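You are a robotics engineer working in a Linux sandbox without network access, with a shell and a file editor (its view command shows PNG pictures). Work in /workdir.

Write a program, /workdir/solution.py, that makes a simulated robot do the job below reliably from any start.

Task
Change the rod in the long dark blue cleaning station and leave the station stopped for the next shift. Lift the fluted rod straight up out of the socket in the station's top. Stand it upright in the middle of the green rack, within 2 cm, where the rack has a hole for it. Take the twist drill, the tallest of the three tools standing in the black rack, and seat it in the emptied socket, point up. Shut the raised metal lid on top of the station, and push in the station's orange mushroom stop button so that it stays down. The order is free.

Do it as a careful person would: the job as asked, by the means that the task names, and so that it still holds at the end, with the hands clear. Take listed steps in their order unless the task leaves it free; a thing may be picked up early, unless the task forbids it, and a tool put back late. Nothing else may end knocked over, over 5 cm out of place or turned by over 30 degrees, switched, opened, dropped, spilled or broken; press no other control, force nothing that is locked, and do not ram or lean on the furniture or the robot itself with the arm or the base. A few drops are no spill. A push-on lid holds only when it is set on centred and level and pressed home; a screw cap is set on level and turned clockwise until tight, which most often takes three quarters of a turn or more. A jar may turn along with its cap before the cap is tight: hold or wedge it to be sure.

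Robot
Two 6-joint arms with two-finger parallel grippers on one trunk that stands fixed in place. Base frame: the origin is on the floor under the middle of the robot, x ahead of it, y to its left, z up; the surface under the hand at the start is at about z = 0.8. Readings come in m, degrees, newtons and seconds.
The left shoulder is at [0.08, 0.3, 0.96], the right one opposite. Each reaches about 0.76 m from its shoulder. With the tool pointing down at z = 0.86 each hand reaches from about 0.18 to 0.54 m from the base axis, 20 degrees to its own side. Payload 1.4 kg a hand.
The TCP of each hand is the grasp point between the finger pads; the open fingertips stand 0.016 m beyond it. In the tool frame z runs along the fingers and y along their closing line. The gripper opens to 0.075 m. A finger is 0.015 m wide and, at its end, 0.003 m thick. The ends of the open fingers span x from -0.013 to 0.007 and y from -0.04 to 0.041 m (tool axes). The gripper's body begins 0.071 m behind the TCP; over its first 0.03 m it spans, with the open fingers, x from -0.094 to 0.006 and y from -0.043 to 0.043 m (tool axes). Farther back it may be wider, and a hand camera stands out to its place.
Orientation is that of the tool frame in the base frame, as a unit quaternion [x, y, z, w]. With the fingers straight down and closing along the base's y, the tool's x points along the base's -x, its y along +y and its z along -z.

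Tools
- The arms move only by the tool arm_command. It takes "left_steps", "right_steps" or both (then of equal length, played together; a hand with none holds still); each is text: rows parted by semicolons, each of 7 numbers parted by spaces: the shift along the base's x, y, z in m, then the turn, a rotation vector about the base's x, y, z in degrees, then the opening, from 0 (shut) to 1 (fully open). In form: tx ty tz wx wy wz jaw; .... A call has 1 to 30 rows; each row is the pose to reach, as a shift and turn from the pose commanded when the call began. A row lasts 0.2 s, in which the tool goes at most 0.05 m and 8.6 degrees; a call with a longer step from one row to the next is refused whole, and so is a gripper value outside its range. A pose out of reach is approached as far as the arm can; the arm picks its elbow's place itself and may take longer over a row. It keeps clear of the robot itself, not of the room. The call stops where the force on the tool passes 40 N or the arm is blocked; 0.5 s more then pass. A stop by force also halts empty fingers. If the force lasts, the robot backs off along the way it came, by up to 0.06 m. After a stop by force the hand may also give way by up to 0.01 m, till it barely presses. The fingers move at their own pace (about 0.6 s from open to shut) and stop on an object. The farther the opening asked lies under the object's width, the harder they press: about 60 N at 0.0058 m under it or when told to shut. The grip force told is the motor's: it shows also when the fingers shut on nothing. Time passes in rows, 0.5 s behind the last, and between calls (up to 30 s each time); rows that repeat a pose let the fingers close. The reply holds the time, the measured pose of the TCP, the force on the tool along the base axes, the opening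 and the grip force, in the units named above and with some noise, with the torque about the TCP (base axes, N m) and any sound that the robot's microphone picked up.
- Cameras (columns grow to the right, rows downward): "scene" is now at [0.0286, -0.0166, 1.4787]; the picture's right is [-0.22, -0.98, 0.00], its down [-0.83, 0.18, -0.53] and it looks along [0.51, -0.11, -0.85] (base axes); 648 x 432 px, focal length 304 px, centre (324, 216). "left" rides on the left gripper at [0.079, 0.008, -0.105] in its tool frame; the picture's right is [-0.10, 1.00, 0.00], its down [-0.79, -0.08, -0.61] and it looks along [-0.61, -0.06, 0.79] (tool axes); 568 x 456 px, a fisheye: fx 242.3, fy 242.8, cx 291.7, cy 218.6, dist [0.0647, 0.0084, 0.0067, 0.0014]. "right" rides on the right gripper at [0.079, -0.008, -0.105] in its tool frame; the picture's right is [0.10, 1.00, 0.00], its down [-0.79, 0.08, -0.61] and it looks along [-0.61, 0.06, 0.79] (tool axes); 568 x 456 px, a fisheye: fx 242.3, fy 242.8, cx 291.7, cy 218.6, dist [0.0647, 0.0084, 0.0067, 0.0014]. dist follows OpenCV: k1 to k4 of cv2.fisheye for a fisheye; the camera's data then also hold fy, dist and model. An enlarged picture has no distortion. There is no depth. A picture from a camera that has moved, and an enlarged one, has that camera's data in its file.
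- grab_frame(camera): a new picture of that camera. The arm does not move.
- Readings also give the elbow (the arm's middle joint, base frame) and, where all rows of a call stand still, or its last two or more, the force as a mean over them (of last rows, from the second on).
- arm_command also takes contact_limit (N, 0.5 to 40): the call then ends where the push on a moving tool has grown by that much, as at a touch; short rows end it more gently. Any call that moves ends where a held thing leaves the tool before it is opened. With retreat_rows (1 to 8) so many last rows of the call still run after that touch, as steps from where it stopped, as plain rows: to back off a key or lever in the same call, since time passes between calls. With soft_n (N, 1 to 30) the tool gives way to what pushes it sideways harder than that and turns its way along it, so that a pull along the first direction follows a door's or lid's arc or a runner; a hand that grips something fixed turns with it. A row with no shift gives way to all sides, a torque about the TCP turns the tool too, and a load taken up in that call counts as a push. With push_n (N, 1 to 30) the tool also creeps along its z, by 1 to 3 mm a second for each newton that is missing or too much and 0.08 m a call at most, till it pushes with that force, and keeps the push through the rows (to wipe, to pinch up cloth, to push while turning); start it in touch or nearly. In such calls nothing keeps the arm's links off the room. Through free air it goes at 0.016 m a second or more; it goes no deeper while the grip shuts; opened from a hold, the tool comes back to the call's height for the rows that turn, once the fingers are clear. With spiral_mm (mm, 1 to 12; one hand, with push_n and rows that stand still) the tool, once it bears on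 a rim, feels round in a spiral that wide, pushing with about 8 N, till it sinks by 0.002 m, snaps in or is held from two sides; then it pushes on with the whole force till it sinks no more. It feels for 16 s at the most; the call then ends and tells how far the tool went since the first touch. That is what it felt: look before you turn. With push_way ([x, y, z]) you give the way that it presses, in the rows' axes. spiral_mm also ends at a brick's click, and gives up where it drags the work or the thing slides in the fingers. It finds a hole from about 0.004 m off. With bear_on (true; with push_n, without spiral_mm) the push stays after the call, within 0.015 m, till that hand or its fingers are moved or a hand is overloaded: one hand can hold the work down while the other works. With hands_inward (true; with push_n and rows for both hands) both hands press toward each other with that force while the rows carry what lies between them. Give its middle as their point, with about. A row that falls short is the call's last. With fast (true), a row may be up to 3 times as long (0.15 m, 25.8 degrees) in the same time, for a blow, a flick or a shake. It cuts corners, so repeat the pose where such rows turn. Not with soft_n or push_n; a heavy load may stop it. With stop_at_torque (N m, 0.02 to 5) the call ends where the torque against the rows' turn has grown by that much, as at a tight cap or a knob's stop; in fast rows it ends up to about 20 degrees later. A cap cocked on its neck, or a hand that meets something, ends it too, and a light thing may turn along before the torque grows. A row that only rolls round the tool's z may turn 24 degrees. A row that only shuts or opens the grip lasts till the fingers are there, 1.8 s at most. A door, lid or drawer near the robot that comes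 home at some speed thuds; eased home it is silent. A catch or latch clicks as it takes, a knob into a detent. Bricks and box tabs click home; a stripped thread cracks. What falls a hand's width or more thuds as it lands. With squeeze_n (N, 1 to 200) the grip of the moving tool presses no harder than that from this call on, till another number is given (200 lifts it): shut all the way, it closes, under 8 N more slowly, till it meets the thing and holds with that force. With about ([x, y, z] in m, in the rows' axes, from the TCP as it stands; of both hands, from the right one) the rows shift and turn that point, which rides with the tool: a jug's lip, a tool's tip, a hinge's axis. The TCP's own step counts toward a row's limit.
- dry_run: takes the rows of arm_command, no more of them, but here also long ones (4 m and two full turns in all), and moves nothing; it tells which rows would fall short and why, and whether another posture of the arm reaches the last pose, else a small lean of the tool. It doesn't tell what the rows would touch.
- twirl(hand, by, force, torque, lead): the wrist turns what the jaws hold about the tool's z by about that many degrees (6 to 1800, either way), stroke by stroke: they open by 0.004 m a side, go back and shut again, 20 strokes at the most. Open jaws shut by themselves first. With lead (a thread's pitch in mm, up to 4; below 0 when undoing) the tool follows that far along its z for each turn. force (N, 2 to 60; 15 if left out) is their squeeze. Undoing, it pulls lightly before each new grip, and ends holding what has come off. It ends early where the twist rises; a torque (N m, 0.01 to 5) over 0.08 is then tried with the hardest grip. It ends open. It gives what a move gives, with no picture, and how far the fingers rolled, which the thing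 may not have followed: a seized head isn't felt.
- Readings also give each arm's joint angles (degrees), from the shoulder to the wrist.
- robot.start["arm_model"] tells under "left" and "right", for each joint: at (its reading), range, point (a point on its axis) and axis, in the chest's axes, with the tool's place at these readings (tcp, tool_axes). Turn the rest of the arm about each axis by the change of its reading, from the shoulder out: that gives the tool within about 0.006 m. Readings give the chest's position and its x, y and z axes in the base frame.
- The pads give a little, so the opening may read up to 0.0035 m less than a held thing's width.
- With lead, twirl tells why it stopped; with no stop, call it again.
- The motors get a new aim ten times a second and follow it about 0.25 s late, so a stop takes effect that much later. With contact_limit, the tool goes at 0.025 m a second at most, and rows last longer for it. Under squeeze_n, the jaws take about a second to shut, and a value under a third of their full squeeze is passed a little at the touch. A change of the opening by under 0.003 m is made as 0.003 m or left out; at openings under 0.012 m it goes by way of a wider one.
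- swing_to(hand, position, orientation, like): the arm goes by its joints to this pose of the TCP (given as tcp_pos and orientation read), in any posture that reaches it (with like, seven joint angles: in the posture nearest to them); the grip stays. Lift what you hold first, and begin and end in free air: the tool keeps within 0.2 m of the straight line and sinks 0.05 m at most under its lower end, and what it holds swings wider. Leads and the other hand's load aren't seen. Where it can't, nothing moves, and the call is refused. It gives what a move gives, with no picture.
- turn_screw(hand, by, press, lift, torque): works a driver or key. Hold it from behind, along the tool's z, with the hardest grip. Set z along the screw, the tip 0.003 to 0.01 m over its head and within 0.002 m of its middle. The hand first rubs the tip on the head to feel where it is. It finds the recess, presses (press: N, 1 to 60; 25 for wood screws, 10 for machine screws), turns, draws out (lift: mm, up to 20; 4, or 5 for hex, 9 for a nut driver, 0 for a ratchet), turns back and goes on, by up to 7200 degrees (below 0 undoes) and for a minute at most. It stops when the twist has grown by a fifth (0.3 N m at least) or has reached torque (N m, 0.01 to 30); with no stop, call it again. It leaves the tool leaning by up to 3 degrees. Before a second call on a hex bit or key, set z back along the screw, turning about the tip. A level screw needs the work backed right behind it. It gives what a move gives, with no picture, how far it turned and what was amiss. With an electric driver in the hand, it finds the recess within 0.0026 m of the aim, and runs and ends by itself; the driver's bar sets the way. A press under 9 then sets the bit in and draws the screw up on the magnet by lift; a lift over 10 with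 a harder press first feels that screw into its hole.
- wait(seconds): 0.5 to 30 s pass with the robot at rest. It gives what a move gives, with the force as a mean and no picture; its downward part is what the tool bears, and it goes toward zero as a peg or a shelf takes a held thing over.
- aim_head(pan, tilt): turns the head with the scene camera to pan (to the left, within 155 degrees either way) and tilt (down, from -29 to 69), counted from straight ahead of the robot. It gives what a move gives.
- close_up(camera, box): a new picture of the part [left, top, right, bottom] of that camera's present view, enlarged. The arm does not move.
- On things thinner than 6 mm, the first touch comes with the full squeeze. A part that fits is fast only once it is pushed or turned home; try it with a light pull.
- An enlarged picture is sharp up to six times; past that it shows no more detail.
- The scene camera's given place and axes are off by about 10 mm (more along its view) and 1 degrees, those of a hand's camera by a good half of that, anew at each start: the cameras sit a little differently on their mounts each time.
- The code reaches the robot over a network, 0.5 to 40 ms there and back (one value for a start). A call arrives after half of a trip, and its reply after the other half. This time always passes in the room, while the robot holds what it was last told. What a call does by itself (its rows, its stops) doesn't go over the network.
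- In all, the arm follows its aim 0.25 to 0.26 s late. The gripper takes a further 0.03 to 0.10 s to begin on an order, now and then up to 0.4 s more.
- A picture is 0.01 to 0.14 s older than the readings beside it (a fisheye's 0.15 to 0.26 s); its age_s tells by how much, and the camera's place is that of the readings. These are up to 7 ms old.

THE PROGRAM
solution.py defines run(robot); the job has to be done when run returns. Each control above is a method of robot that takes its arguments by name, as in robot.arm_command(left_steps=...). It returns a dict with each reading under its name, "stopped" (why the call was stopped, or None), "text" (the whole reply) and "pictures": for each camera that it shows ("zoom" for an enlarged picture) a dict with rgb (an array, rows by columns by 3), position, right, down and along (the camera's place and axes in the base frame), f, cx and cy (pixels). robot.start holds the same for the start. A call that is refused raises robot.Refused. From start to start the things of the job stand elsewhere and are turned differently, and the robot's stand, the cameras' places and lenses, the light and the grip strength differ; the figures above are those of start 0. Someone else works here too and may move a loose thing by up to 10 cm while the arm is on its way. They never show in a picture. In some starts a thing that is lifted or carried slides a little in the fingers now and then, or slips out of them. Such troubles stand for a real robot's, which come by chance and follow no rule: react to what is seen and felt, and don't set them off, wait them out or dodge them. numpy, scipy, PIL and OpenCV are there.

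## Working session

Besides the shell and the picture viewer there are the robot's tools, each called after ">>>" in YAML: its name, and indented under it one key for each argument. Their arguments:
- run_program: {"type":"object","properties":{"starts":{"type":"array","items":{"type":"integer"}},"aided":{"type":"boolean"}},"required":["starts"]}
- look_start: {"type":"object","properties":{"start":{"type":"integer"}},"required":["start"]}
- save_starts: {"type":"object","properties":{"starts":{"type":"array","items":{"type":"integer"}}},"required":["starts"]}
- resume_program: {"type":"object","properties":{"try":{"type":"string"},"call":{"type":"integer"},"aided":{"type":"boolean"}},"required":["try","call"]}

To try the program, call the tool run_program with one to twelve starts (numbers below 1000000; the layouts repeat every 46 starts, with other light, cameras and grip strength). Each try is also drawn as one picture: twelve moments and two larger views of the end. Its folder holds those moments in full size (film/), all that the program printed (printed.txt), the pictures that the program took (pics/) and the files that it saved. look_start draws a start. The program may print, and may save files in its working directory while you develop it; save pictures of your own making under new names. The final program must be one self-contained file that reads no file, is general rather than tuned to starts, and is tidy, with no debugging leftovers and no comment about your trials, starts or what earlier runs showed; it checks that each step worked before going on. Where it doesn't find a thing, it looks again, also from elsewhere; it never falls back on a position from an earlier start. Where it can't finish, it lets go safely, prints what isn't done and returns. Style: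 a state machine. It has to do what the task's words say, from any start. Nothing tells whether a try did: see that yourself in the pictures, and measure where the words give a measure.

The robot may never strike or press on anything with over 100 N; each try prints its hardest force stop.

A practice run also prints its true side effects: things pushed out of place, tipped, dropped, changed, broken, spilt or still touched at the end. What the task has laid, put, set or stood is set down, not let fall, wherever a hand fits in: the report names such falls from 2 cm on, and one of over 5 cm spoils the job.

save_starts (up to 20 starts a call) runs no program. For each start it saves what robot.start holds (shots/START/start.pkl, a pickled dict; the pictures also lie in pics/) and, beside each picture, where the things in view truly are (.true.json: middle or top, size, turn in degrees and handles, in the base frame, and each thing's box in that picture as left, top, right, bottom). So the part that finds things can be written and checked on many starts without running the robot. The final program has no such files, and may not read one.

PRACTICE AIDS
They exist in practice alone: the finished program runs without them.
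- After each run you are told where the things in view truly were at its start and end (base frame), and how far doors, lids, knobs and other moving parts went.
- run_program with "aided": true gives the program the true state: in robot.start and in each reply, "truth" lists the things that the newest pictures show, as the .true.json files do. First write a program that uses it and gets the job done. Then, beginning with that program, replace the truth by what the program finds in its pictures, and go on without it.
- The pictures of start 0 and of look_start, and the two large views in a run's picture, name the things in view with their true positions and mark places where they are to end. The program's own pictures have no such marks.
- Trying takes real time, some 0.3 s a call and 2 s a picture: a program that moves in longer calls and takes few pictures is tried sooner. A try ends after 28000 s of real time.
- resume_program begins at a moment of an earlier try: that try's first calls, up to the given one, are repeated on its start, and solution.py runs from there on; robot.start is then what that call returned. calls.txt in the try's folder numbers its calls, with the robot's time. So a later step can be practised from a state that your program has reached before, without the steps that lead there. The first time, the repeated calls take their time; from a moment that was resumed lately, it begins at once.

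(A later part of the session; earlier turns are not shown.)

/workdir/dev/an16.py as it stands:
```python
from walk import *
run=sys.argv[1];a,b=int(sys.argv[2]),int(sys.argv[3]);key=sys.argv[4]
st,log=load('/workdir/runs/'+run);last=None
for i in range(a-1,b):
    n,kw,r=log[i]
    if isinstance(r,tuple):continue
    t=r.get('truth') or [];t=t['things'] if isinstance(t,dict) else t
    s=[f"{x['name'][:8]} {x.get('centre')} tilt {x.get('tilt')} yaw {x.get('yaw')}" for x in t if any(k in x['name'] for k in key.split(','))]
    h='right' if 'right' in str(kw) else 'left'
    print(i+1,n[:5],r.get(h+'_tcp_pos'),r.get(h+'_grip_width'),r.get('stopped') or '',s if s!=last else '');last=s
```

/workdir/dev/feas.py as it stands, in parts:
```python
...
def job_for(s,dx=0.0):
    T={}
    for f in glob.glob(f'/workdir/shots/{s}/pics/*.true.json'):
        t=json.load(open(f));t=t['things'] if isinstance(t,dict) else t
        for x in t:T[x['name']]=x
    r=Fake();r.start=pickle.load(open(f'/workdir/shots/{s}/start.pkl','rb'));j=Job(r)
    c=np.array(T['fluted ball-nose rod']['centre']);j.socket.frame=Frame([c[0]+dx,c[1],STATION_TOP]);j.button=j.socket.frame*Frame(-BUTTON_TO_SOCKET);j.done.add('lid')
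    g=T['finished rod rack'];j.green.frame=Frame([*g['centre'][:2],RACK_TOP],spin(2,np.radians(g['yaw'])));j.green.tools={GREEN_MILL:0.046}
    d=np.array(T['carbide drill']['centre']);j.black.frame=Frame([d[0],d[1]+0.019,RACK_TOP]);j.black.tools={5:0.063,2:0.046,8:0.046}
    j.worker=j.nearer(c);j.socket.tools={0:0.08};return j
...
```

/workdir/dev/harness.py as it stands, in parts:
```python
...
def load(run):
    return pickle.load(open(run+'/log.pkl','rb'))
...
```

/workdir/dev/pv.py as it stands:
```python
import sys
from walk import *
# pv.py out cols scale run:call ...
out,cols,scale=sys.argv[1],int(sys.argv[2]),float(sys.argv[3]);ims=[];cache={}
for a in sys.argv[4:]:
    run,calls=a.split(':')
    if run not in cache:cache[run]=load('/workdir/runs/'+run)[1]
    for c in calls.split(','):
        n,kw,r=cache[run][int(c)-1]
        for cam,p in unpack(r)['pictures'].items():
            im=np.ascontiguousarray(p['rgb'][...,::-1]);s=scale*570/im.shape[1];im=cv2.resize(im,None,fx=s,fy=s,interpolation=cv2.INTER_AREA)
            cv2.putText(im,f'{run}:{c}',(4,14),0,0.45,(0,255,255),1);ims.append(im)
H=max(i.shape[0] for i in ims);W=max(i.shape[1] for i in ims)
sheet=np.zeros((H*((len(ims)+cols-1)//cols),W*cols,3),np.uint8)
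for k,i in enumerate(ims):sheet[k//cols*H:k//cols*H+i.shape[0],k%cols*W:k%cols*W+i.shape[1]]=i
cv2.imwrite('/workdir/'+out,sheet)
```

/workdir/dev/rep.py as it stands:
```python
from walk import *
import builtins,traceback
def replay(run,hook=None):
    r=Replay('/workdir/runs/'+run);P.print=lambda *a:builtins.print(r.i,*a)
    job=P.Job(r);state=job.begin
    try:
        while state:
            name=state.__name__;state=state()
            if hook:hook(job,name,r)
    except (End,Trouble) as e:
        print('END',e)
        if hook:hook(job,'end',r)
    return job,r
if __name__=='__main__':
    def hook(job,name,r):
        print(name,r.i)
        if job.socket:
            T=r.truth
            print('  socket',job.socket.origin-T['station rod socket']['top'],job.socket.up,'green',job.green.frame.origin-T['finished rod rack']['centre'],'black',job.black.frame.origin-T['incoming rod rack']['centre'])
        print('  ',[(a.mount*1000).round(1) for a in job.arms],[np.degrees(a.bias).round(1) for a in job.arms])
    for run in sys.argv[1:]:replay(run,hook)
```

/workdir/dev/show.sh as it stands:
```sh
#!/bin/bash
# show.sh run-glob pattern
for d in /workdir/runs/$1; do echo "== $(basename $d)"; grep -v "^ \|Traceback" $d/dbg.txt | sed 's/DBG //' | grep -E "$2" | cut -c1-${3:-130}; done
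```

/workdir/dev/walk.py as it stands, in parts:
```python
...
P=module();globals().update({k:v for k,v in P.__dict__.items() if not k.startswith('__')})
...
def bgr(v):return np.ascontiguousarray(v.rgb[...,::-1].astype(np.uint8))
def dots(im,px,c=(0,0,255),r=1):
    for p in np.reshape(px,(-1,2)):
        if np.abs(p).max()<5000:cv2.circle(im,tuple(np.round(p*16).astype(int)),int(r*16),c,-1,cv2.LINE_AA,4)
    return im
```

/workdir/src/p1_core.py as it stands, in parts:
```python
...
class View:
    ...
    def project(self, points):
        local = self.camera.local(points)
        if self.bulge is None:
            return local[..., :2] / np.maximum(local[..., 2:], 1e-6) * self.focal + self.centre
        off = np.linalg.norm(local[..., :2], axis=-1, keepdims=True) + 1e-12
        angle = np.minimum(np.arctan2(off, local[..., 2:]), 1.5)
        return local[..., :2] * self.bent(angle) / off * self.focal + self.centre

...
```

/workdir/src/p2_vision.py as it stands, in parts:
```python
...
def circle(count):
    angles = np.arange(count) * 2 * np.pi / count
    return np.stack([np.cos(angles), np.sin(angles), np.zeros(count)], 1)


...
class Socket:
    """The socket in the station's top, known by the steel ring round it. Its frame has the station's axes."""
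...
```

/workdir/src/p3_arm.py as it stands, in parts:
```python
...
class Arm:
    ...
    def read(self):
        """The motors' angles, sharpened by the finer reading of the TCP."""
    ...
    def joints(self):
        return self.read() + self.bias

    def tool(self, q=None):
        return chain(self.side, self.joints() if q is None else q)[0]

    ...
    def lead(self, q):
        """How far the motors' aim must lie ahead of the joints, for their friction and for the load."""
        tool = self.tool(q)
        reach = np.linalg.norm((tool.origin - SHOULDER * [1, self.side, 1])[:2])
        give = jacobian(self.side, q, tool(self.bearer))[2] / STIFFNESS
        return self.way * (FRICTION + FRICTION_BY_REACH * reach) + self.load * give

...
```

```bash
cd /workdir; dev/show.sh 019_start2 'ring|plan|take' | tail -32; dev/show.sh 019_start25 'ring|plan|set_|put' | tail -42|head -24;  dev/show.sh 019_start27 'ring|plan|set_|put|gauge|foot|held|seek' | tail -28; dev/show.sh '019_*' 'gauge|held'
```

```text
== 019_start2
53 ring 0.88 [ 4.9 -2.6 -2.2]
53 ring 0.33 [ 6.4 -7.3 -4.2]
53 ring 0.4 [ 4.6 -6.3 -3.9]
54 ring 0.88 [-2.7 -0.6  2.1]
54 ring 0.25 [ 5.  -0.9 -1.3]
54 ring 0.24 [ 2.  -1.5  1.2]
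56 ring 0.56 [13.3 -8.9 -0.1]
61 state take_piece
61 plan [-96.5 -96.8  -8.4  -1.4   5.2   6.8   0.7   6.5   5. ] 0
65 ring 0.04 [ 0.4 -4.5  2.1]
65 ring 0.17 [ 14.1 -19.    1.7]
65 take_piece: the socket was lost from view
65 state take_piece
67 ring 0.88 [-7.6  2.9  6.1]
67 ring 0.19 [-6.9  1.3  6. ]
67 ring 0.42 [-9.   7.2  3.6]
68 ring 0.86 [ 8.  -2.4 -4.3]
68 plan [-7.1  0.9  8.3  9.8  9.5  6.8  0.7  6.5  5. ] 8
72 ring 0.19 [ 7.7  0.9 -0.2]
72 ring 0.15 [  2.5 -14.4   8.1]
72 take_piece: the socket was lost from view
73 state take_piece
75 ring 0.88 [ 3.7 -0.4 -0.8]
75 ring 0.4 [-36.3  21.2  17.5]
75 ring 0.28 [ 16.5 -13.6  -9.5]
76 ring 0.86 [-1.3 -1.3  1.1]
76 plan [-7.9  0.   7.5  9.8  9.5  6.8  0.7  6.5  5. ] 5
80 ring 0.15 [0.8 2.  3. ]
80 ring 0.15 [-10.7 -10.7  14.3]
80 take_piece: the socket was lost from view
61 plan [-96.5 -96.8  -6.9  -0.1   6.3   7.8   1.7   6.5   6. ] 0
65 ring 0.79 [-2.1  0.2  2.8]
67 ring 0.61 [-0.5  0.6 -1.5]
69 ring 0.61 [ 0.1 -0.2  0. ]
71 ring 0.67 [-0.4  0.  -0.2]
73 ring 0.65 [ 0.1 -0.   0.1]
77 state set_piece
80 put 8.9 0
118 plan [-96.5  -8.5  -1.4   5.3   2.5  -3.7  -9.8   0.9  -5.5] 72
133 state set_piece
136 ring 0.26 [-0.   0.3 -1.8]
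136 ring 0.26 [ 9.   0.9 -3. ]
136 ring 0.21 [ 3.5 -1.2 -3.2]
138 ring 0.18 [ 2.5 -0.7 -1.2]
138 ring 0.29 [17.1  3.9 -7.3]
138 ring 0.32 [-2.9 -0.4  1.5]
140 ring 0.26 [-8.7  4.2  3.8]
140 ring 0.21 [ 9.5 -1.1 -5.1]
140 ring 0.1 [-22.6   9.2  17.2]
140 set_piece: a part of the station is not where it was expected
140 state set_piece
142 ring 0.28 [ 9.1 -1.4 -8.7]
142 ring 0.26 [0.8 0.5 0.2]
142 ring 0.33 [ 7.   0.8 -5.2]
143 ring 0.58 [-25.   11.5  16.2]
143 ring 0.28 [0.6 0.9 0.2]
143 ring 0.42 [11.  -7.9 -4.8]
145 ring 0.36 [-39.8  12.8  14.9]
145 ring 0.33 [11.5  0.1 -4.6]
145 ring 0.6 [-28.6   5.8  15.1]
147 ring 0.82 [ 1.2 -1.6  0.5]
147 ring 0.07 [-13.6   7.6  19.4]
147 ring 0.33 [ 7.9 -2.6 -3.4]
148 ring 0.79 [ 3.9 -2.9 -1. ]
148 ring 0.14 [ 8.9 -4.1 -5.1]
148 put -99.0 18
148 set_piece: the socket is out of reach
148 state set_piece
150 ring 0.31 [ 6.2 -0.8 -4.6]
150 ring 0.47 [13.3 -2.  -5.9]
150 ring 0.38 [-42.4  20.4  17.7]
152 ring 0.54 [ 3.7  0.4 -0.9]
152 ring 0.22 [ 9.9  0.4 -2.7]
152 ring 0.19 [-1.2  1.8  1.2]
154 ring 0.75 [ 1.  -0.9  0.7]
154 ring 0.24 [-0.7 -1.9 -2.9]
154 ring 0.29 [ 6.5 -2.3 -3.9]
155 ring 0.68 [ 4.3 -2.8 -1. ]
155 ring 0.24 [-1.8 -0.8  2.3]
155 ring 0.25 [-5.7  5.1  3.1]
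155 put -99.0 18
155 set_piece: the socket is out of reach
== 019_start1
73 held 0.009 [83.7 -0.5 28. ] [-0.968  0.015 -0.249]
86 gauge [-4.4 -0.7 20.6] [ 0.7 -0.3]
89 gauge [1.1 1.8 9.6] [-1.2 -0.8]
121 held 0.0083 [72.3  1.  23.3] [-0.952 -0.001 -0.305]
138 gauge [-11.4   3.3  22. ] [ 1.  -0.5]
141 gauge [-1.8  1.5 10.4] [ 0.5 -0.2]
144 gauge [-2.7  0.4  0.4] [ 0.6 -0.1]
147 gauge [-0.9 -0.1  6.5] [0.6 0.1]
== 019_start12
76 held 0.0087 [84.8 -0.1 34.5] [-0.931 -0.008 -0.365]
88 gauge [-3.9  0.3 18.1] [-3.6  1. ]
91 gauge [ 0.2 -0.9  9.9] [-0.7 -0. ]
123 held 0.0084 [69.3  0.2 31.4] [-0.906  0.012 -0.422]
140 gauge [-2.3  0.9 25.2] [0.4 0.5]
143 gauge [-1.2  1.1  3.8] [ 0.6 -0.4]
== 019_start2
== 019_start25
73 held 0.0082 [86.5 -0.5 18.5] [-0.972  0.008 -0.233]
85 gauge [-34.   -1.   10.1] [0.2 0.8]
88 gauge [1.4 3.8 9.3] [-0.3 -0.8]
128 held 0.0086 [73.3 -1.9 23.5] [-0.954  0.014 -0.301]
== 019_start27
74 held 0.0082 [85.8 -0.2 21.8] [-0.964  0.003 -0.265]
86 gauge [-2.8  2.  15.9] [0.  0.2]
89 gauge [-0.3  1.   7.9] [-0.6 -0.7]
122 held 0.0082 [71.5 -0.3 23.8] [-0.952 -0.004 -0.306]
139 gauge [4.4 6.6 7.9] [-6.9 -1.3]
== 019_start5
69 held 0.009 [82.3 -0.2 33.6] [-0.927 -0.009 -0.375]
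81 gauge [-1.2  2.3 19.8] [-0.3  0.5]
84 gauge [ 1.5 -2.1  8.8] [-0.3  0.4]
114 gauge [ 0.5 -3.2  6.5] [0.2 0.4]
144 gauge [-3.3 -2.   1.5] [2.5 1. ]
147 gauge [-4.9 -0.3  7.9] [2.6 0.4]
189 held 0.0087 [71.4  0.6 29.7] [-0.922 -0.012 -0.386]
206 gauge [-5.7  2.7 19.3] [2.  0.1]
209 gauge [-3.1  0.7  2. ] [1.3 0.5]
212 gauge [ 2.8  0.4 12.6] [-0.9 -0.6]
```

```bash
cd /workdir/dev; python3 pv.py pics/m.png 4 0.7 019_start2:56,65,72,80 019_start25:136,138,140,143 019_start27:139,138,145,150
```

```text
(no output)
```

View /workdir/pics/m.png

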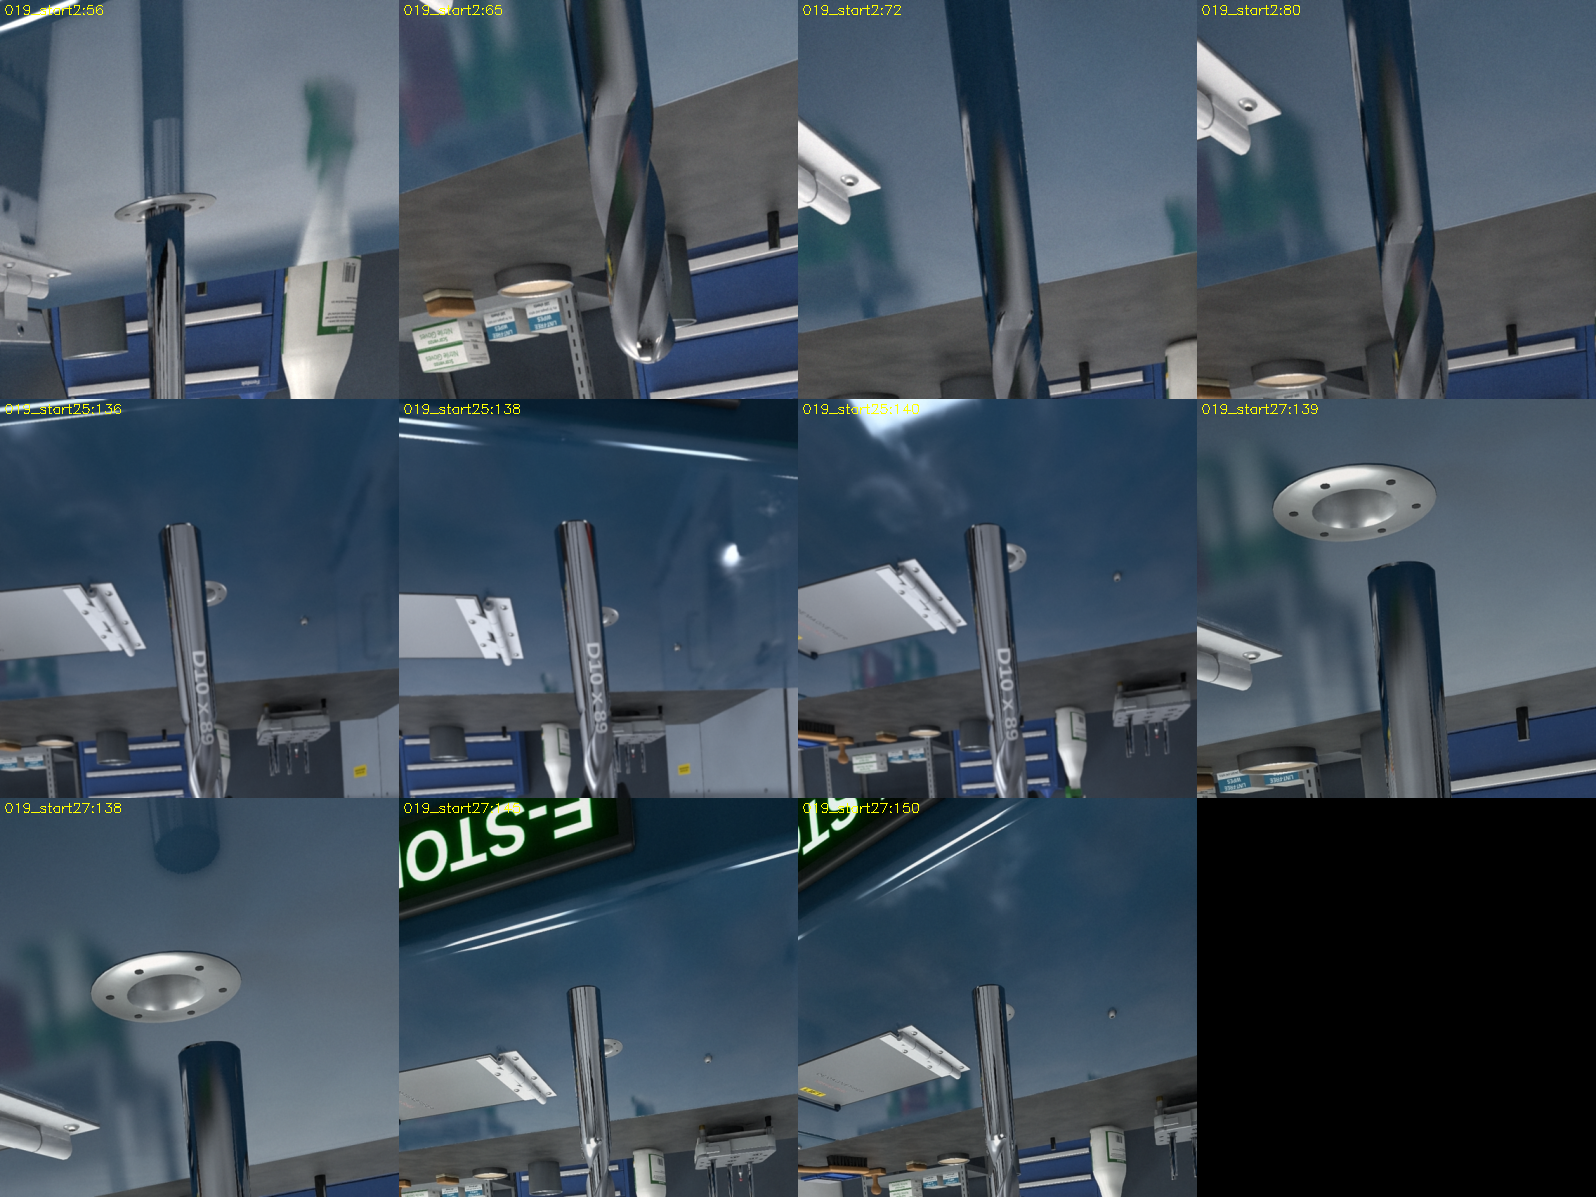

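```bash
cd /workdir/dev; python3 an16.py 019_start27 120 142 "carbide drill" | grep -v "close None None  $"; cat > an17.py <<'E'
from rep import *
import io,contextlib
ims=[]
orig=P.Socket.fit
def fit(view,near,reach,spread):
    f,sh=orig(view,near,reach,spread)
    if len(seen)==0 or seen[-1] is not view:
        seen.append(view);im=bgr(view)
        dots(im,view.project(near(circle(24)*RING_RADIUS)),(0,0,255),1.5);dots(im,view.project(near(np.outer(np.linspace(0,0.0815,12),UP))),(0,255,255),2);ims.append(im)
        sys.stderr.write(f'{near.origin} cam {view.camera.origin} fit {f.origin} {sh:.2f} up {f.up} px {view.project(near.origin)}\n')
    return f,sh
seen=[];P.Socket.fit=staticmethod(fit)
with contextlib.redirect_stdout(io.StringIO()):replay(sys.argv[1])
ims=[cv2.resize(i,(456,456)) for i in ims[:8]]
cv2.imwrite('/workdir/pics/m.png',np.vstack([np.hstack(ims[:4]),np.hstack(ims[4:8])]))
st,log=load('/workdir/runs/'+sys.argv[1])
for i in range(51,73):print(i+1,log[i][0],log[i][1].get('box'),log[i][2].get('left_joint angles'),log[i][2].get('stopped'))
E
python3 an17.py 019_start2
```

```text
120 close None None  ['carbide  [0.259, -0.119, 0.852] tilt 0 yaw 141.0']
121 arm_c [0.2588, -0.1229, 0.8906] 0.0082  ['carbide  [0.259, -0.119, 0.853] tilt 0 yaw 141.0']
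123 arm_c [0.2592, -0.1232, 0.8909] 0.0082  
124 arm_c [0.2594, -0.1232, 0.9048] 0.0082  ['carbide  [0.26, -0.119, 0.866] tilt 0 yaw 141.0']
125 arm_c [0.2589, -0.1234, 0.9175] 0.0082  ['carbide  [0.26, -0.119, 0.878] tilt 1 yaw 141.0']
126 arm_c [0.2597, -0.1241, 0.927] 0.0082  ['carbide  [0.26, -0.12, 0.888] tilt 1 yaw 141.0']
127 arm_c [0.2572, -0.1219, 0.9773] 0.0082  ['carbide  [0.259, -0.117, 0.938] tilt 0 yaw 141.0']
128 arm_c [0.641, 0.1008, 1.0212] 0.0082  ['carbide  [0.626, 0.103, 0.988] tilt 17 yaw -164.0']
130 arm_c [0.6374, 0.0765, 0.9997] 0.0082  ['carbide  [0.622, 0.078, 0.967] tilt 17 yaw -153.0']
132 arm_c [0.6507, 0.1203, 1.0401] 0.0082  ['carbide  [0.638, 0.124, 1.006] tilt 17 yaw -176.0']
135 arm_c [0.6507, 0.1204, 1.0401] 0.0082  
136 arm_c [0.7333, 0.0694, 1.0251] 0.0082  ['carbide  [0.729, 0.071, 0.988] tilt 1 yaw -166.0']
137 arm_c [0.7423, 0.0672, 0.9689] 0.0082  ['carbide  [0.736, 0.069, 0.931] tilt 3 yaw -166.0']
139 close None None  ['carbide  [0.736, 0.068, 0.931] tilt 3 yaw -166.0']
140 arm_c [0.7423, 0.0671, 0.9878] 0.0082  ['carbide  [0.737, 0.068, 0.95] tilt 2 yaw -166.0']
141 arm_c [0.7391, 0.0689, 1.0069] 0.0082  ['carbide  [0.733, 0.069, 0.968] tilt 2 yaw -166.0']
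142 arm_c [0.6402, 0.0949, 1.0199] 0.0082  ['carbide  [0.626, 0.1, 0.986] tilt 18 yaw -165.0'][0.7318 0.0589 0.8745] cam [0.5036 0.1544 1.0165] fit [0.7368 0.0564 0.8723] 0.88 up [-0.0003 -0.0025  1.    ] px [300.8962 287.0567]
[0.7357 0.0584 0.8723] cam [0.5036 0.1544 1.0165] fit [0.733  0.0577 0.8744] 0.88 up [ 0.0106 -0.0194  0.9998] px [306.4554 324.4785]
[0.7356 0.0589 0.8751] cam [0.5365 0.1099 0.9132] fit [0.7491 0.0504 0.8747] 0.56 up [ 0.0085 -0.0265  0.9996] px [264.5451 274.7848]
[0.7491 0.0504 0.8747] cam [0.62   0.1052 0.9471] fit [0.7497 0.0459 0.8767] 0.04 up [ 0.0083 -0.0223  0.9997] px [ 299.6871 -111.9373]
Traceback (most recent call last):
  File "/workdir/dev/an17.py", line 15, in <module>
    cv2.imwrite('/workdir/pics/m.png',np.vstack([np.hstack(ims[:4]),np.hstack(ims[4:8])]))
                                                                    ~~~~~~~~~^^^^^^^^^^
ValueError: need at least one array to concatenate
```

View /workdir/pics/m.png

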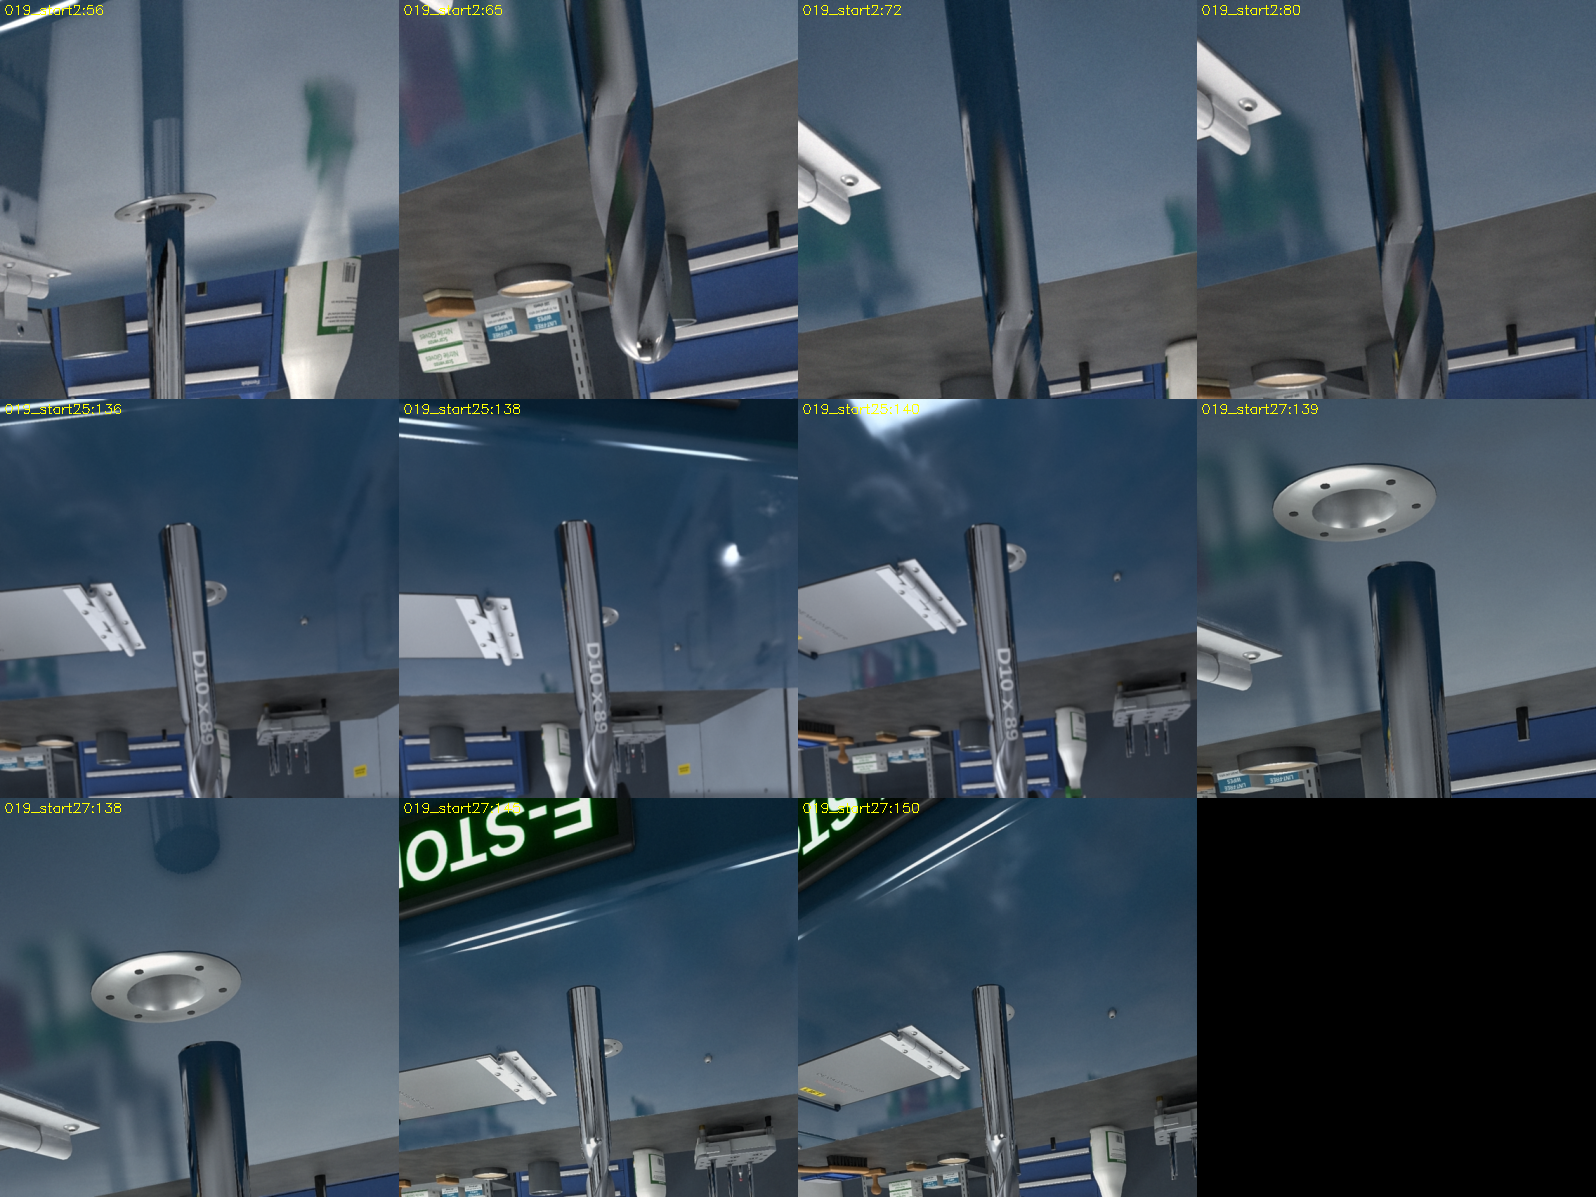

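```bash
cd /workdir/dev; cat > an18.py <<'E'
from rep import *
import io,contextlib
of=P.Arm.follow;lines=[]
def follow(self,path,afresh=False):
    q0=self.joints();lag0=self.aim-self.read()-self.lead(q0)
    of(self,path,afresh)
    e=self.joints()-path[-1];t=self.tool().origin-self.tool(path[-1]).origin
    lines.append((self.rig.robot.i,f"{self.name[0]} {'S' if afresh else 'L'} n{len(path):2d} move {np.degrees(path[-1]-q0).round(1)} err {np.degrees(e).round(1)} tcp {(1000*t).round(0)} aim-read {np.degrees(self.aim-self.read()).round(1)} load {self.load}"))
P.Arm.follow=follow
with contextlib.redirect_stdout(io.StringIO()):replay(sys.argv[1])
for i,l in lines:
    if int(sys.argv[2])<=i<=int(sys.argv[3]):print(i,l)
E
python3 an18.py 019_start2 43 66; python3 an18.py 019_start27 127 140
```

```text
44 l S n34 move [-130.    -0.4   -0.4   -0.1    0.3   -0.3] err [ 0.5 -0.6 -0.5 -0.8  0.4  0.2] tcp [ 3. -2.  7.] aim-read [-0.7  0.2 -0.   0.3 -0.2 -0.4] load 0.0
45 l S n18 move [ -0.5  63.2 -66.2   9.9  -0.4  -0.2] err [ 0.2 -0.9  1.4 -0.7  0.2  0.5] tcp [0. 2. 1.] aim-read [-0.4  1.6 -1.9  1.2 -0.4 -0.7] load 0.0
48 l S n18 move [ 11.9 -53.7  67.7 -17.7  -0.7  -0.2] err [ 0.5 -0.6  0.6 -0.5  0.1  0.3] tcp [1. 3. 0.] aim-read [-0.3  0.2 -0.1 -0.  -0.3 -0.5] load 0.0
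52 l S n14 move [ 17.5  45.1 -49.  -20.6  -0.3  -0.1] err [ 0.2 -0.3  0.8 -1.1 -0.1  0.2] tcp [2. 2. 0.] aim-read [ 0.   1.1 -1.3  0.6 -0.1 -0.5] load 0.0
55 l L n 6 move [ -3.5   3.   29.  -58.1   0.7   1. ] err [ 0.1  0.4 -0.5  0.5  0.3  0.1] tcp [ 1.  0. -2.] aim-read [-0.5  0.8  0.2  0.1  0.  -0. ] load 0.0
57 l L n 4 move [  1.2  10.6 -23.9  12.8  -0.3  -0.1] err [-0.2 -0.1  0.3 -0.1 -0.2  0.1] tcp [-1. -2. -0.] aim-read [ 0.1  1.  -1.1  1.2 -0.2 -0.6] load 0.0
58 l L n 4 move [  0.9  10.3 -19.    8.6   0.2  -0.1] err [ 0.1 -0.   0.1 -0.2  0.2 -0.4] tcp [ 0. -0.  0.] aim-read [ 0.1  1.1 -1.2  1.4 -0.  -0.2] load 0.0
59 l L n 7 move [ -3.8   8.5 -14.7   6.3  -0.2   0.4] err [ 0.  -0.   0.3 -0.7 -0.5  0.4] tcp [1. 2. 1.] aim-read [-0.4  1.1 -1.4  2.1  0.1 -0.1] load 0.0
60 l L n 5 move [ -2.    7.8 -12.8   5.4   0.5  -0.4] err [-0.  -0.4  0.7  0.1  0.6 -0.3] tcp [-2. -1. -1.] aim-read [-0.4  1.6 -2.1  2.  -0.  -0.2] load 0.0
61 l L n 4 move [  0.2 -24.9  42.4 -17.9  -0.6   0.3] err [ 0.   0.2 -1.7  0.8 -0.1  0.2] tcp [ 3. -1.  8.] aim-read [-0.  -0.7  0.5  0.2 -0.3  0.1] load 0.0
63 l S n11 move [  6.   15.1 -38.2  28.3  -0.4   0.9] err [ 0.2 -0.   1.2 -0.8  0.1 -0. ] tcp [ 1.  2. -7.] aim-read [-0.   1.1 -1.7  1.3 -0.3  0.3] load 0.0
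64 l L n 2 move [ -0.1 -10.5  26.9 -16.7  -0.1   0.1] err [-0.1  0.2 -2.3  0.5 -0.   0.1] tcp [ 4. -3. 15.] aim-read [-0.3 -1.1  1.5 -0.2 -0.3  0.2] load 0.0
127 l L n 3 move [-0.3 -8.7 -5.3 15.  -0.8  0.2] err [-0.1 -0.1 -0.2  0.4  0.2  0.5] tcp [-1. -0.  0.] aim-read [-0.3 -0.8 -0.8 -0.5 -0.4  0. ] load 1.0
128 l S n29 move [ 42.2  37.4 -77.   56.6 -10.6  -3.3] err [ 0.1 -0.4  0.7 -0.4 -0.2 -0.2] tcp [-0.  1.  0.] aim-read [ 0.1  0.8 -0.5 -1.   0.  -0. ] load 1.0
130 l S n 5 move [ -5.2   2.3   0.3  -1.2 -13.8  -9.8] err [ 0.  -0.4  1.  -1.   0.3  0.2] tcp [ 0. -0. -0.] aim-read [-0.2  0.8 -0.8 -0.4 -0.6 -0.4] load 1.0
132 l S n 8 move [ 10.3   3.1 -15.   12.3  27.7  19.9] err [ 0.  -0.1  0.6 -0.6  0.  -0.2] tcp [ 1. -0. -2.] aim-read [ 0.2  0.5 -1.3  0.1  0.3  0.4] load 1.0
136 l S n 7 move [ -5.2  14.9 -10.6 -21.8 -14.2  -8.8] err [ 0.  -0.1  0.1 -0.7  0.4  0. ] tcp [ 1. -1.  3.] aim-read [-0.2  0.6 -0.9 -1.1 -0.6 -0.3] load 1.0
137 l L n 5 move [ 0.   3.7  3.3 -6.3 -0.3  0. ] err [-0.1  0.   0.9  0.1 -0.4 -0. ] tcp [-2.  0. -8.] aim-read [-0.1  0.6 -0.9 -1.1 -0.2 -0.3] load 1.0
```

```bash
cd /workdir; dev/show.sh 019_start5 'seek|gauge|foot|seat|pushed|put' 100 | sed 's/  */ /g' | paste - - | column -t -s$'\t' | head -50; cd dev; python3 an18.py 019_start5 84 125 | sed 's/  */ /g'
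```

```text
85 l L n 1 move [ 0. 0.3 0. -0.4 -0.7 0. ] err [ 0. -0. 0.1 -0.6 0.5 -0.1] tcp [1. 0. 1.] aim-read [-0.1 0.2 -0.1 0.2 0.1 0.5] load 1.0
87 l L n 1 move [ 0. 0.1 0.2 0. -0.6 0. ] err [-0. -0.1 -0. 0.3 -0.4 0.1] tcp [-1. 0. -0.] aim-read [-0. 0.3 -0. -0.1 0.4 0.4] load 1.0
89 l L n 1 move [-0.2 1. 0.7 -1.6 0. 0. ] err [ 0. -0.4 -0.1 0.1 0. -0.1] tcp [0. 1. 3.] aim-read [-0.1 0.7 0.1 -0.2 0.4 0.5] load 1.0
91 l L n 1 move [-0.1 -0.7 0.3 0. 0. -0.4] err [ 0.1 0.7 -0.3 0.2 0.1 0.9] tcp [ 0. 1. -2.] aim-read [-0.2 -0.9 0.4 -0.4 0.3 -0.4] load 1.0
93 l L n 1 move [ 0. -0.7 0.3 0. 0. -0.5] err [ 0. 0.4 -0.2 -0. -0. -0.2] tcp [ 0. 1. -1.] aim-read [-0.2 -1.3 0.6 -0.4 0.3 -0.2] load 1.0
95 l L n 1 move [-0. 0. 1.1 -1.5 0. 0. ] err [-0. -0.6 0.2 0.2 -0. -0.3] tcp [-1. -1. 2.] aim-read [-0.1 -0.7 0.4 -0.6 0.3 0.1] load 1.0
97 l L n 1 move [-0. 0.9 0. -0.7 0. 0. ] err [ 0. -0.5 0.1 -0.3 0.5 -0.6] tcp [ 1. -1. 3.] aim-read [-0.1 0.8 0.3 -0.3 -0.2 0.7] load 1.0
99 l L n 1 move [ 0. -0.9 0.2 0. -0.7 -0.7] err [-0.1 0.8 -0.2 0.1 0.5 0.9] tcp [ 1. -1. -2.] aim-read [-0. -1. 0.5 -0.4 -0.7 -0.1] load 1.0
101 l L n 1 move [ 0. -1. 0.2 0. -0.7 -0.7] err [ 0. -0.1 0.1 0. -0.8 -0. ] tcp [-1. 1. -2.] aim-read [-0. -0.8 0.4 -0.4 0.1 -0.1] load 1.0
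103 l L n 1 move [ 0. 0. 0. -0.3 0.9 -0.3] err [-0. -0.2 0.4 -0. -0.6 0. ] tcp [-2. -1. -2.] aim-read [-0. -0.7 -0. -0.4 1.1 -0.1] load 1.0
105 l L n 1 move [ 0. -0.2 0. -0.6 0.5 -0.3] err [ 0. 0.1 -0. 0.4 -0.2 0. ] tcp [-1. -0. -1.] aim-read [-0.1 -0.8 -0. -0.8 1.3 -0.2] load 1.0
107 l L n 1 move [ 0. -0.1 0. -0.5 0.3 -0.3] err [-0. 0. -0. -0.4 0. -0. ] tcp [1. 1. 0.] aim-read [-0.1 -0.8 -0. -0.4 1.3 -0.2] load 1.0
109 l L n 1 move [ 0. -0.1 0.2 0. 0. -0.2] err [-0.1 -0.1 0. -0. -0. 0.2] tcp [ 0. -0. 0.] aim-read [ 0. -0.8 -0. -0.4 1.3 -0.4] load 1.0
111 l L n 1 move [ 0. 1.2 0. -0.4 0. 0. ] err [ 0.1 -0.4 0.1 -0.1 0.3 -0.3] tcp [-0. -0. 2.] aim-read [-0.1 0.6 -0.2 -0.3 1. -0.1] load 1.0
112 l L n 3 move [ 0. -1. -1.1 2. 0. 0. ] err [-0.1 0.3 -0.1 0.4 0.1 -0.1] tcp [-0. -1. -1.] aim-read [ 0. -0.6 -1. 0.3 0.9 0. ] load 1.0
115 l L n 1 move [ 0. 0.6 -0.5 0. -0.9 0. ] err [-0. -0.1 -0.2 0.2 0.2 -0.1] tcp [ 1. -0. 2.] aim-read [ 0. 0.5 -0.8 0. 0.3 0.1] load 1.0
117 l L n 1 move [ 0. 0.4 0. 0. -0.3 0. ] err [ 0. 0. -0. -0. 0.2 -0.2] tcp [ 0. -0. 0.] aim-read [ 0. 0.4 -0.8 0.1 0.1 0.3] load 1.0
119 l L n 1 move [ 0. 1.2 0. 0. -0.1 1.3] err [ 0. -0.1 -0.4 0.3 0. 0.6] tcp [1. 1. 2.] aim-read [-0. 0.6 -0.4 -0.2 0.1 0.2] load 1.0
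121 l L n 1 move [ 0. -0.7 0. 0.9 0. 0. ] err [ 0.1 0.3 0. -0.6 0. -0.1] tcp [ 1. 1. -1.] aim-read [-0.1 -0.7 -0.4 0.4 0.1 0.3] load 1.0
123 l L n 1 move [-0. -0.5 0. 0.5 0. 0. ] err [ 0. -0.1 -0. -0.2 -0. 0. ] tcp [0. 1. 1.] aim-read [-0.1 -0.6 -0.4 0.6 0.1 0.3] load 1.0
125 l L n 1 move [-0. 1.1 0. 0. 0. 0.7] err [ 0.1 -0.4 -0.2 0.9 -0. 0.2] tcp [-1. -1. 2.] aim-read [-0.1 0.7 -0.3 -0.4 0.1 0.1] load 1.0bash: column: command not found
```

```bash
cd /workdir; dev/show.sh 019_start5 'seek|gauge|foot|put' 100 | sed 's/  */ /g' | head -56 | paste - - ; cd dev; python3 an16.py 019_start5 80 170 "fluted" | grep fluted | sed 's/fluted b//; s/arm_c//' | cut -c1-100| head -40 | paste - -
```

```text
== 019_start5	76 put 10.0 -58
81 foot [0.75 1. 1. ] [ 0.3 -0.6 0.2]	81 gauge [-1.2 2.3 19.8] [-0.3 0.5]
84 foot [0.85 1. 1. ] [0.4 0.2 0.2]	84 gauge [ 1.5 -2.1 8.8] [-0.3 0.4]
84 seek [ 1.5 -2.1 8.8] [-0.3 0.4] 0	86 seek [1.6 1. 7.4] [-0.3 0. ] 0
88 seek [-1.4 0. 4.1] [0.7 0.2] 0	90 seek [-0.8 1.4 0. ] [ 0.6 -0. ] 0
92 seek [-0.5 1.4 -0. ] [ 0.6 -0.3] 0	94 seek [-0.7 0.3 1. ] [0.6 0.1] 0
96 seek [-0.8 -1. -0.3] [ 0.4 -0.3] 1	98 seek [ 1.6 -0.5 -0.3] [-0.1 -0.4] 2
100 seek [ 1.7 -0.1 -0.2] [-0. -0.4] 2	102 seek [-3.3 0.6 0.2] [ 1.2 -0.7] 2
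104 seek [-2.5 -1.5 -0.1] [ 1. -0.5] 2	106 seek [-1.6 -1.3 1. ] [ 0.7 -0.4] 2
108 seek [0.1 1.4 2.6] [ 0.3 -1. ] 2	110 seek [0.1 0.4 2.6] [ 0.3 -1. ] 2
114 foot [1. 1. 1.] [-0.4 -0.1 -0.1]	114 gauge [ 0.5 -3.2 6.5] [0.2 0.4]
114 seek [ 0.5 -3.2 6.5] [0.2 0.4] 0	116 seek [-0.8 0.4 6.2] [0.8 0.3] 0
118 seek [-1.3 -0.4 3.7] [1.1 0.9] 0	120 seek [-1.6 2.4 -0.3] [1.3 0.2] 0
122 seek [-2. 1.6 0.6] [1.3 0.2] 0	124 seek [-1.9 1. 3. ] [1.3 0.1] 0
126 seek [-3. -1.8 -0.2] [1.5 0.7] 0	128 seek [-2.8 -1.4 -0.2] [1.6 0.8] 0
130 seek [-2.4 1.4 0.6] [1.6 0.5] 0	132 seek [-2.8 -1.6 1.8] [1.7 1.1] 0
134 seek [-2.8 -0.8 2.3] [1.8 1. ] 0	136 seek [-1.8 0.6 -0.5] [2. 0.6] 0
138 seek [-1.4 0.8 -0.5] [1.9 0.7] 1	140 seek [ 0.8 1.7 -0.5] [1.5 0.6] 2
144 foot [1. 0.8 0.1] [-3.1 -0.6 0.3]	144 gauge [-3.3 -2. 1.5] [2.5 1. ]
147 foot [1. 1. 1.] [-2.9 -0.7 0.1]	147 gauge [-4.9 -0.3 7.9] [2.6 0.4]
147 seek [-4.9 -0.3 7.9] [2.6 0.4] 0	149 seek [ 1.1 -0.9 4.5] [0.9 0.4] 0
151 seek [1.3 0.4 2.8] [0.8 0.3] 0	153 seek [ 2.1 1.3 -0.3] [0.5 0.1] 0
155 seek [ 1.4 -1.8 -0. ] [0.4 0. ] 0	157 seek [ 2.1 -0.2 1.8] [ 0.3 -0.5] 0
159 seek [ 0.7 -0.6 -2.5] [0.4 0.1] 0	161 seek [ 1.1 0.3 -5.5] [0.3 0.2] 1
201 put 11.8 -2	206 foot [1. 1. 0.85] [-0.9 0.4 0.4]
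206 gauge [-5.7 2.7 19.3] [2. 0.1]	209 foot [1. 1. 1.] [-0.4 -0.5 0.2]
209 gauge [-3.1 0.7 2. ] [1.3 0.5]	212 foot [1. 1. 0.75] [ 0.2 0.3 -0.4]
212 gauge [ 2.8 0.4 12.6] [-0.9 -0.6]	212 seek [ 2.8 0.4 12.6] [-0.9 -0.6] 0
80 close None None  [' [0.338, 0.485, 0.904] tilt 1 yaw -37.0']	82  [0.3412, 0.4794, 0.9335] 0.0087  [' [0.339, 0.48, 0.893] tilt 1 yaw -37.0']
85  [0.3421, 0.4818, 0.932] 0.0087  [' [0.34, 0.483, 0.891] tilt 1 yaw -37.0']	87  [0.3403, 0.4818, 0.9287] 0.0087  [' [0.337, 0.483, 0.888] tilt 0 yaw -37.0']
89  [0.3414, 0.4823, 0.9245] 0.0087  [' [0.338, 0.483, 0.884] tilt 0 yaw -37.0']	91  [0.3413, 0.4822, 0.9248] 0.0087  [' [0.338, 0.483, 0.884] tilt 1 yaw -37.0']
93  [0.341, 0.4818, 0.926] 0.0087  [' [0.338, 0.482, 0.885] tilt 0 yaw -37.0']	95  [0.3401, 0.4798, 0.9245] 0.0087  [' [0.337, 0.481, 0.884] tilt 1 yaw -37.0']
97  [0.3416, 0.4801, 0.9241] 0.0087  [' [0.339, 0.481, 0.884] tilt 0 yaw -37.0']	101  [0.3391, 0.4813, 0.9251] 0.0087  [' [0.336, 0.483, 0.884] tilt 1 yaw -36.0']
103  [0.3388, 0.4797, 0.9249] 0.0087  [' [0.336, 0.481, 0.884] tilt 1 yaw -36.0']	105  [0.3393, 0.4797, 0.9259] 0.0087  [' [0.336, 0.481, 0.885] tilt 1 yaw -36.0']
107  [0.341, 0.481, 0.9276] 0.0087  [' [0.338, 0.482, 0.887] tilt 1 yaw -36.0']	109  [0.3407, 0.48, 0.9276] 0.0087  [' [0.338, 0.481, 0.887] tilt 1 yaw -36.0']
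111  [0.3409, 0.48, 0.9244] 0.0087  [' [0.339, 0.481, 0.884] tilt 0 yaw -36.0']	112  [0.3408, 0.4787, 0.9315] 0.0087  [' [0.338, 0.479, 0.891] tilt 0 yaw -36.0']
115  [0.3415, 0.482, 0.9308] 0.0087  [' [0.338, 0.483, 0.89] tilt 1 yaw -36.0']	117  [0.3413, 0.4822, 0.9284] 0.0087  [' [0.338, 0.483, 0.888] tilt 1 yaw -36.0']
119  [0.342, 0.484, 0.9242] 0.0087  [' [0.338, 0.484, 0.884] tilt 1 yaw -36.0']	121  [0.3412, 0.4836, 0.9258] 0.0087  [' [0.338, 0.484, 0.885] tilt 1 yaw -36.0']
123  [0.3407, 0.483, 0.9282] 0.0087  [' [0.338, 0.483, 0.887] tilt 1 yaw -36.0']	125  [0.3395, 0.4817, 0.9243] 0.0087  [' [0.336, 0.482, 0.884] tilt 2 yaw -37.0']
127  [0.3402, 0.4815, 0.9243] 0.0087  [' [0.336, 0.482, 0.884] tilt 2 yaw -36.0']	129  [0.3416, 0.4833, 0.9254] 0.0087  [' [0.338, 0.484, 0.885] tilt 2 yaw -36.0']
131  [0.3407, 0.4815, 0.9268] 0.0087  [' [0.336, 0.482, 0.886] tilt 2 yaw -37.0']	133  [0.341, 0.4817, 0.9271] 0.0087  [' [0.337, 0.482, 0.886] tilt 2 yaw -37.0']
135  [0.343, 0.4823, 0.9243] 0.0087  [' [0.339, 0.483, 0.884] tilt 2 yaw -37.0']	139  [0.3449, 0.4824, 0.9238] 0.009  [' [0.34, 0.483, 0.884] tilt 3 yaw -37.0']
141  [0.3441, 0.482, 0.9243] 0.009  [' [0.339, 0.484, 0.884] tilt 3 yaw -38.0']	142  [0.3409, 0.4806, 0.9264] 0.009  [' [0.336, 0.482, 0.886] tilt 4 yaw -38.0']
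145  [0.3391, 0.4829, 0.933] 0.009  [' [0.336, 0.483, 0.892] tilt 2 yaw -37.0']	148  [0.3419, 0.4815, 0.9293] 0.009  [' [0.34, 0.481, 0.889] tilt 0 yaw -37.0']
150  [0.3424, 0.4822, 0.9274] 0.009  [' [0.34, 0.482, 0.887] tilt 1 yaw -37.0']	152  [0.3426, 0.4826, 0.9244] 0.009  [' [0.341, 0.482, 0.884] tilt 0 yaw -37.0']
154  [0.3411, 0.4799, 0.925] 0.009  [' [0.339, 0.48, 0.884] tilt 0 yaw -37.0']	156  [0.3416, 0.4809, 0.9271] 0.009  [' [0.34, 0.481, 0.886] tilt 1 yaw -37.0']
158  [0.3405, 0.4821, 0.9222] 0.009  [' [0.339, 0.481, 0.882] tilt 0 yaw -37.0']	160  [0.3414, 0.4826, 0.9192] 0.009  [' [0.339, 0.482, 0.879] tilt 0 yaw -37.0']
162  [0.3414, 0.4826, 0.9146] 0.009  [' [0.339, 0.482, 0.874] tilt 0 yaw -37.0']	163  [0.3415, 0.4829, 0.9088] 0.009  [' [0.34, 0.483, 0.868] tilt 0 yaw -36.0']
```

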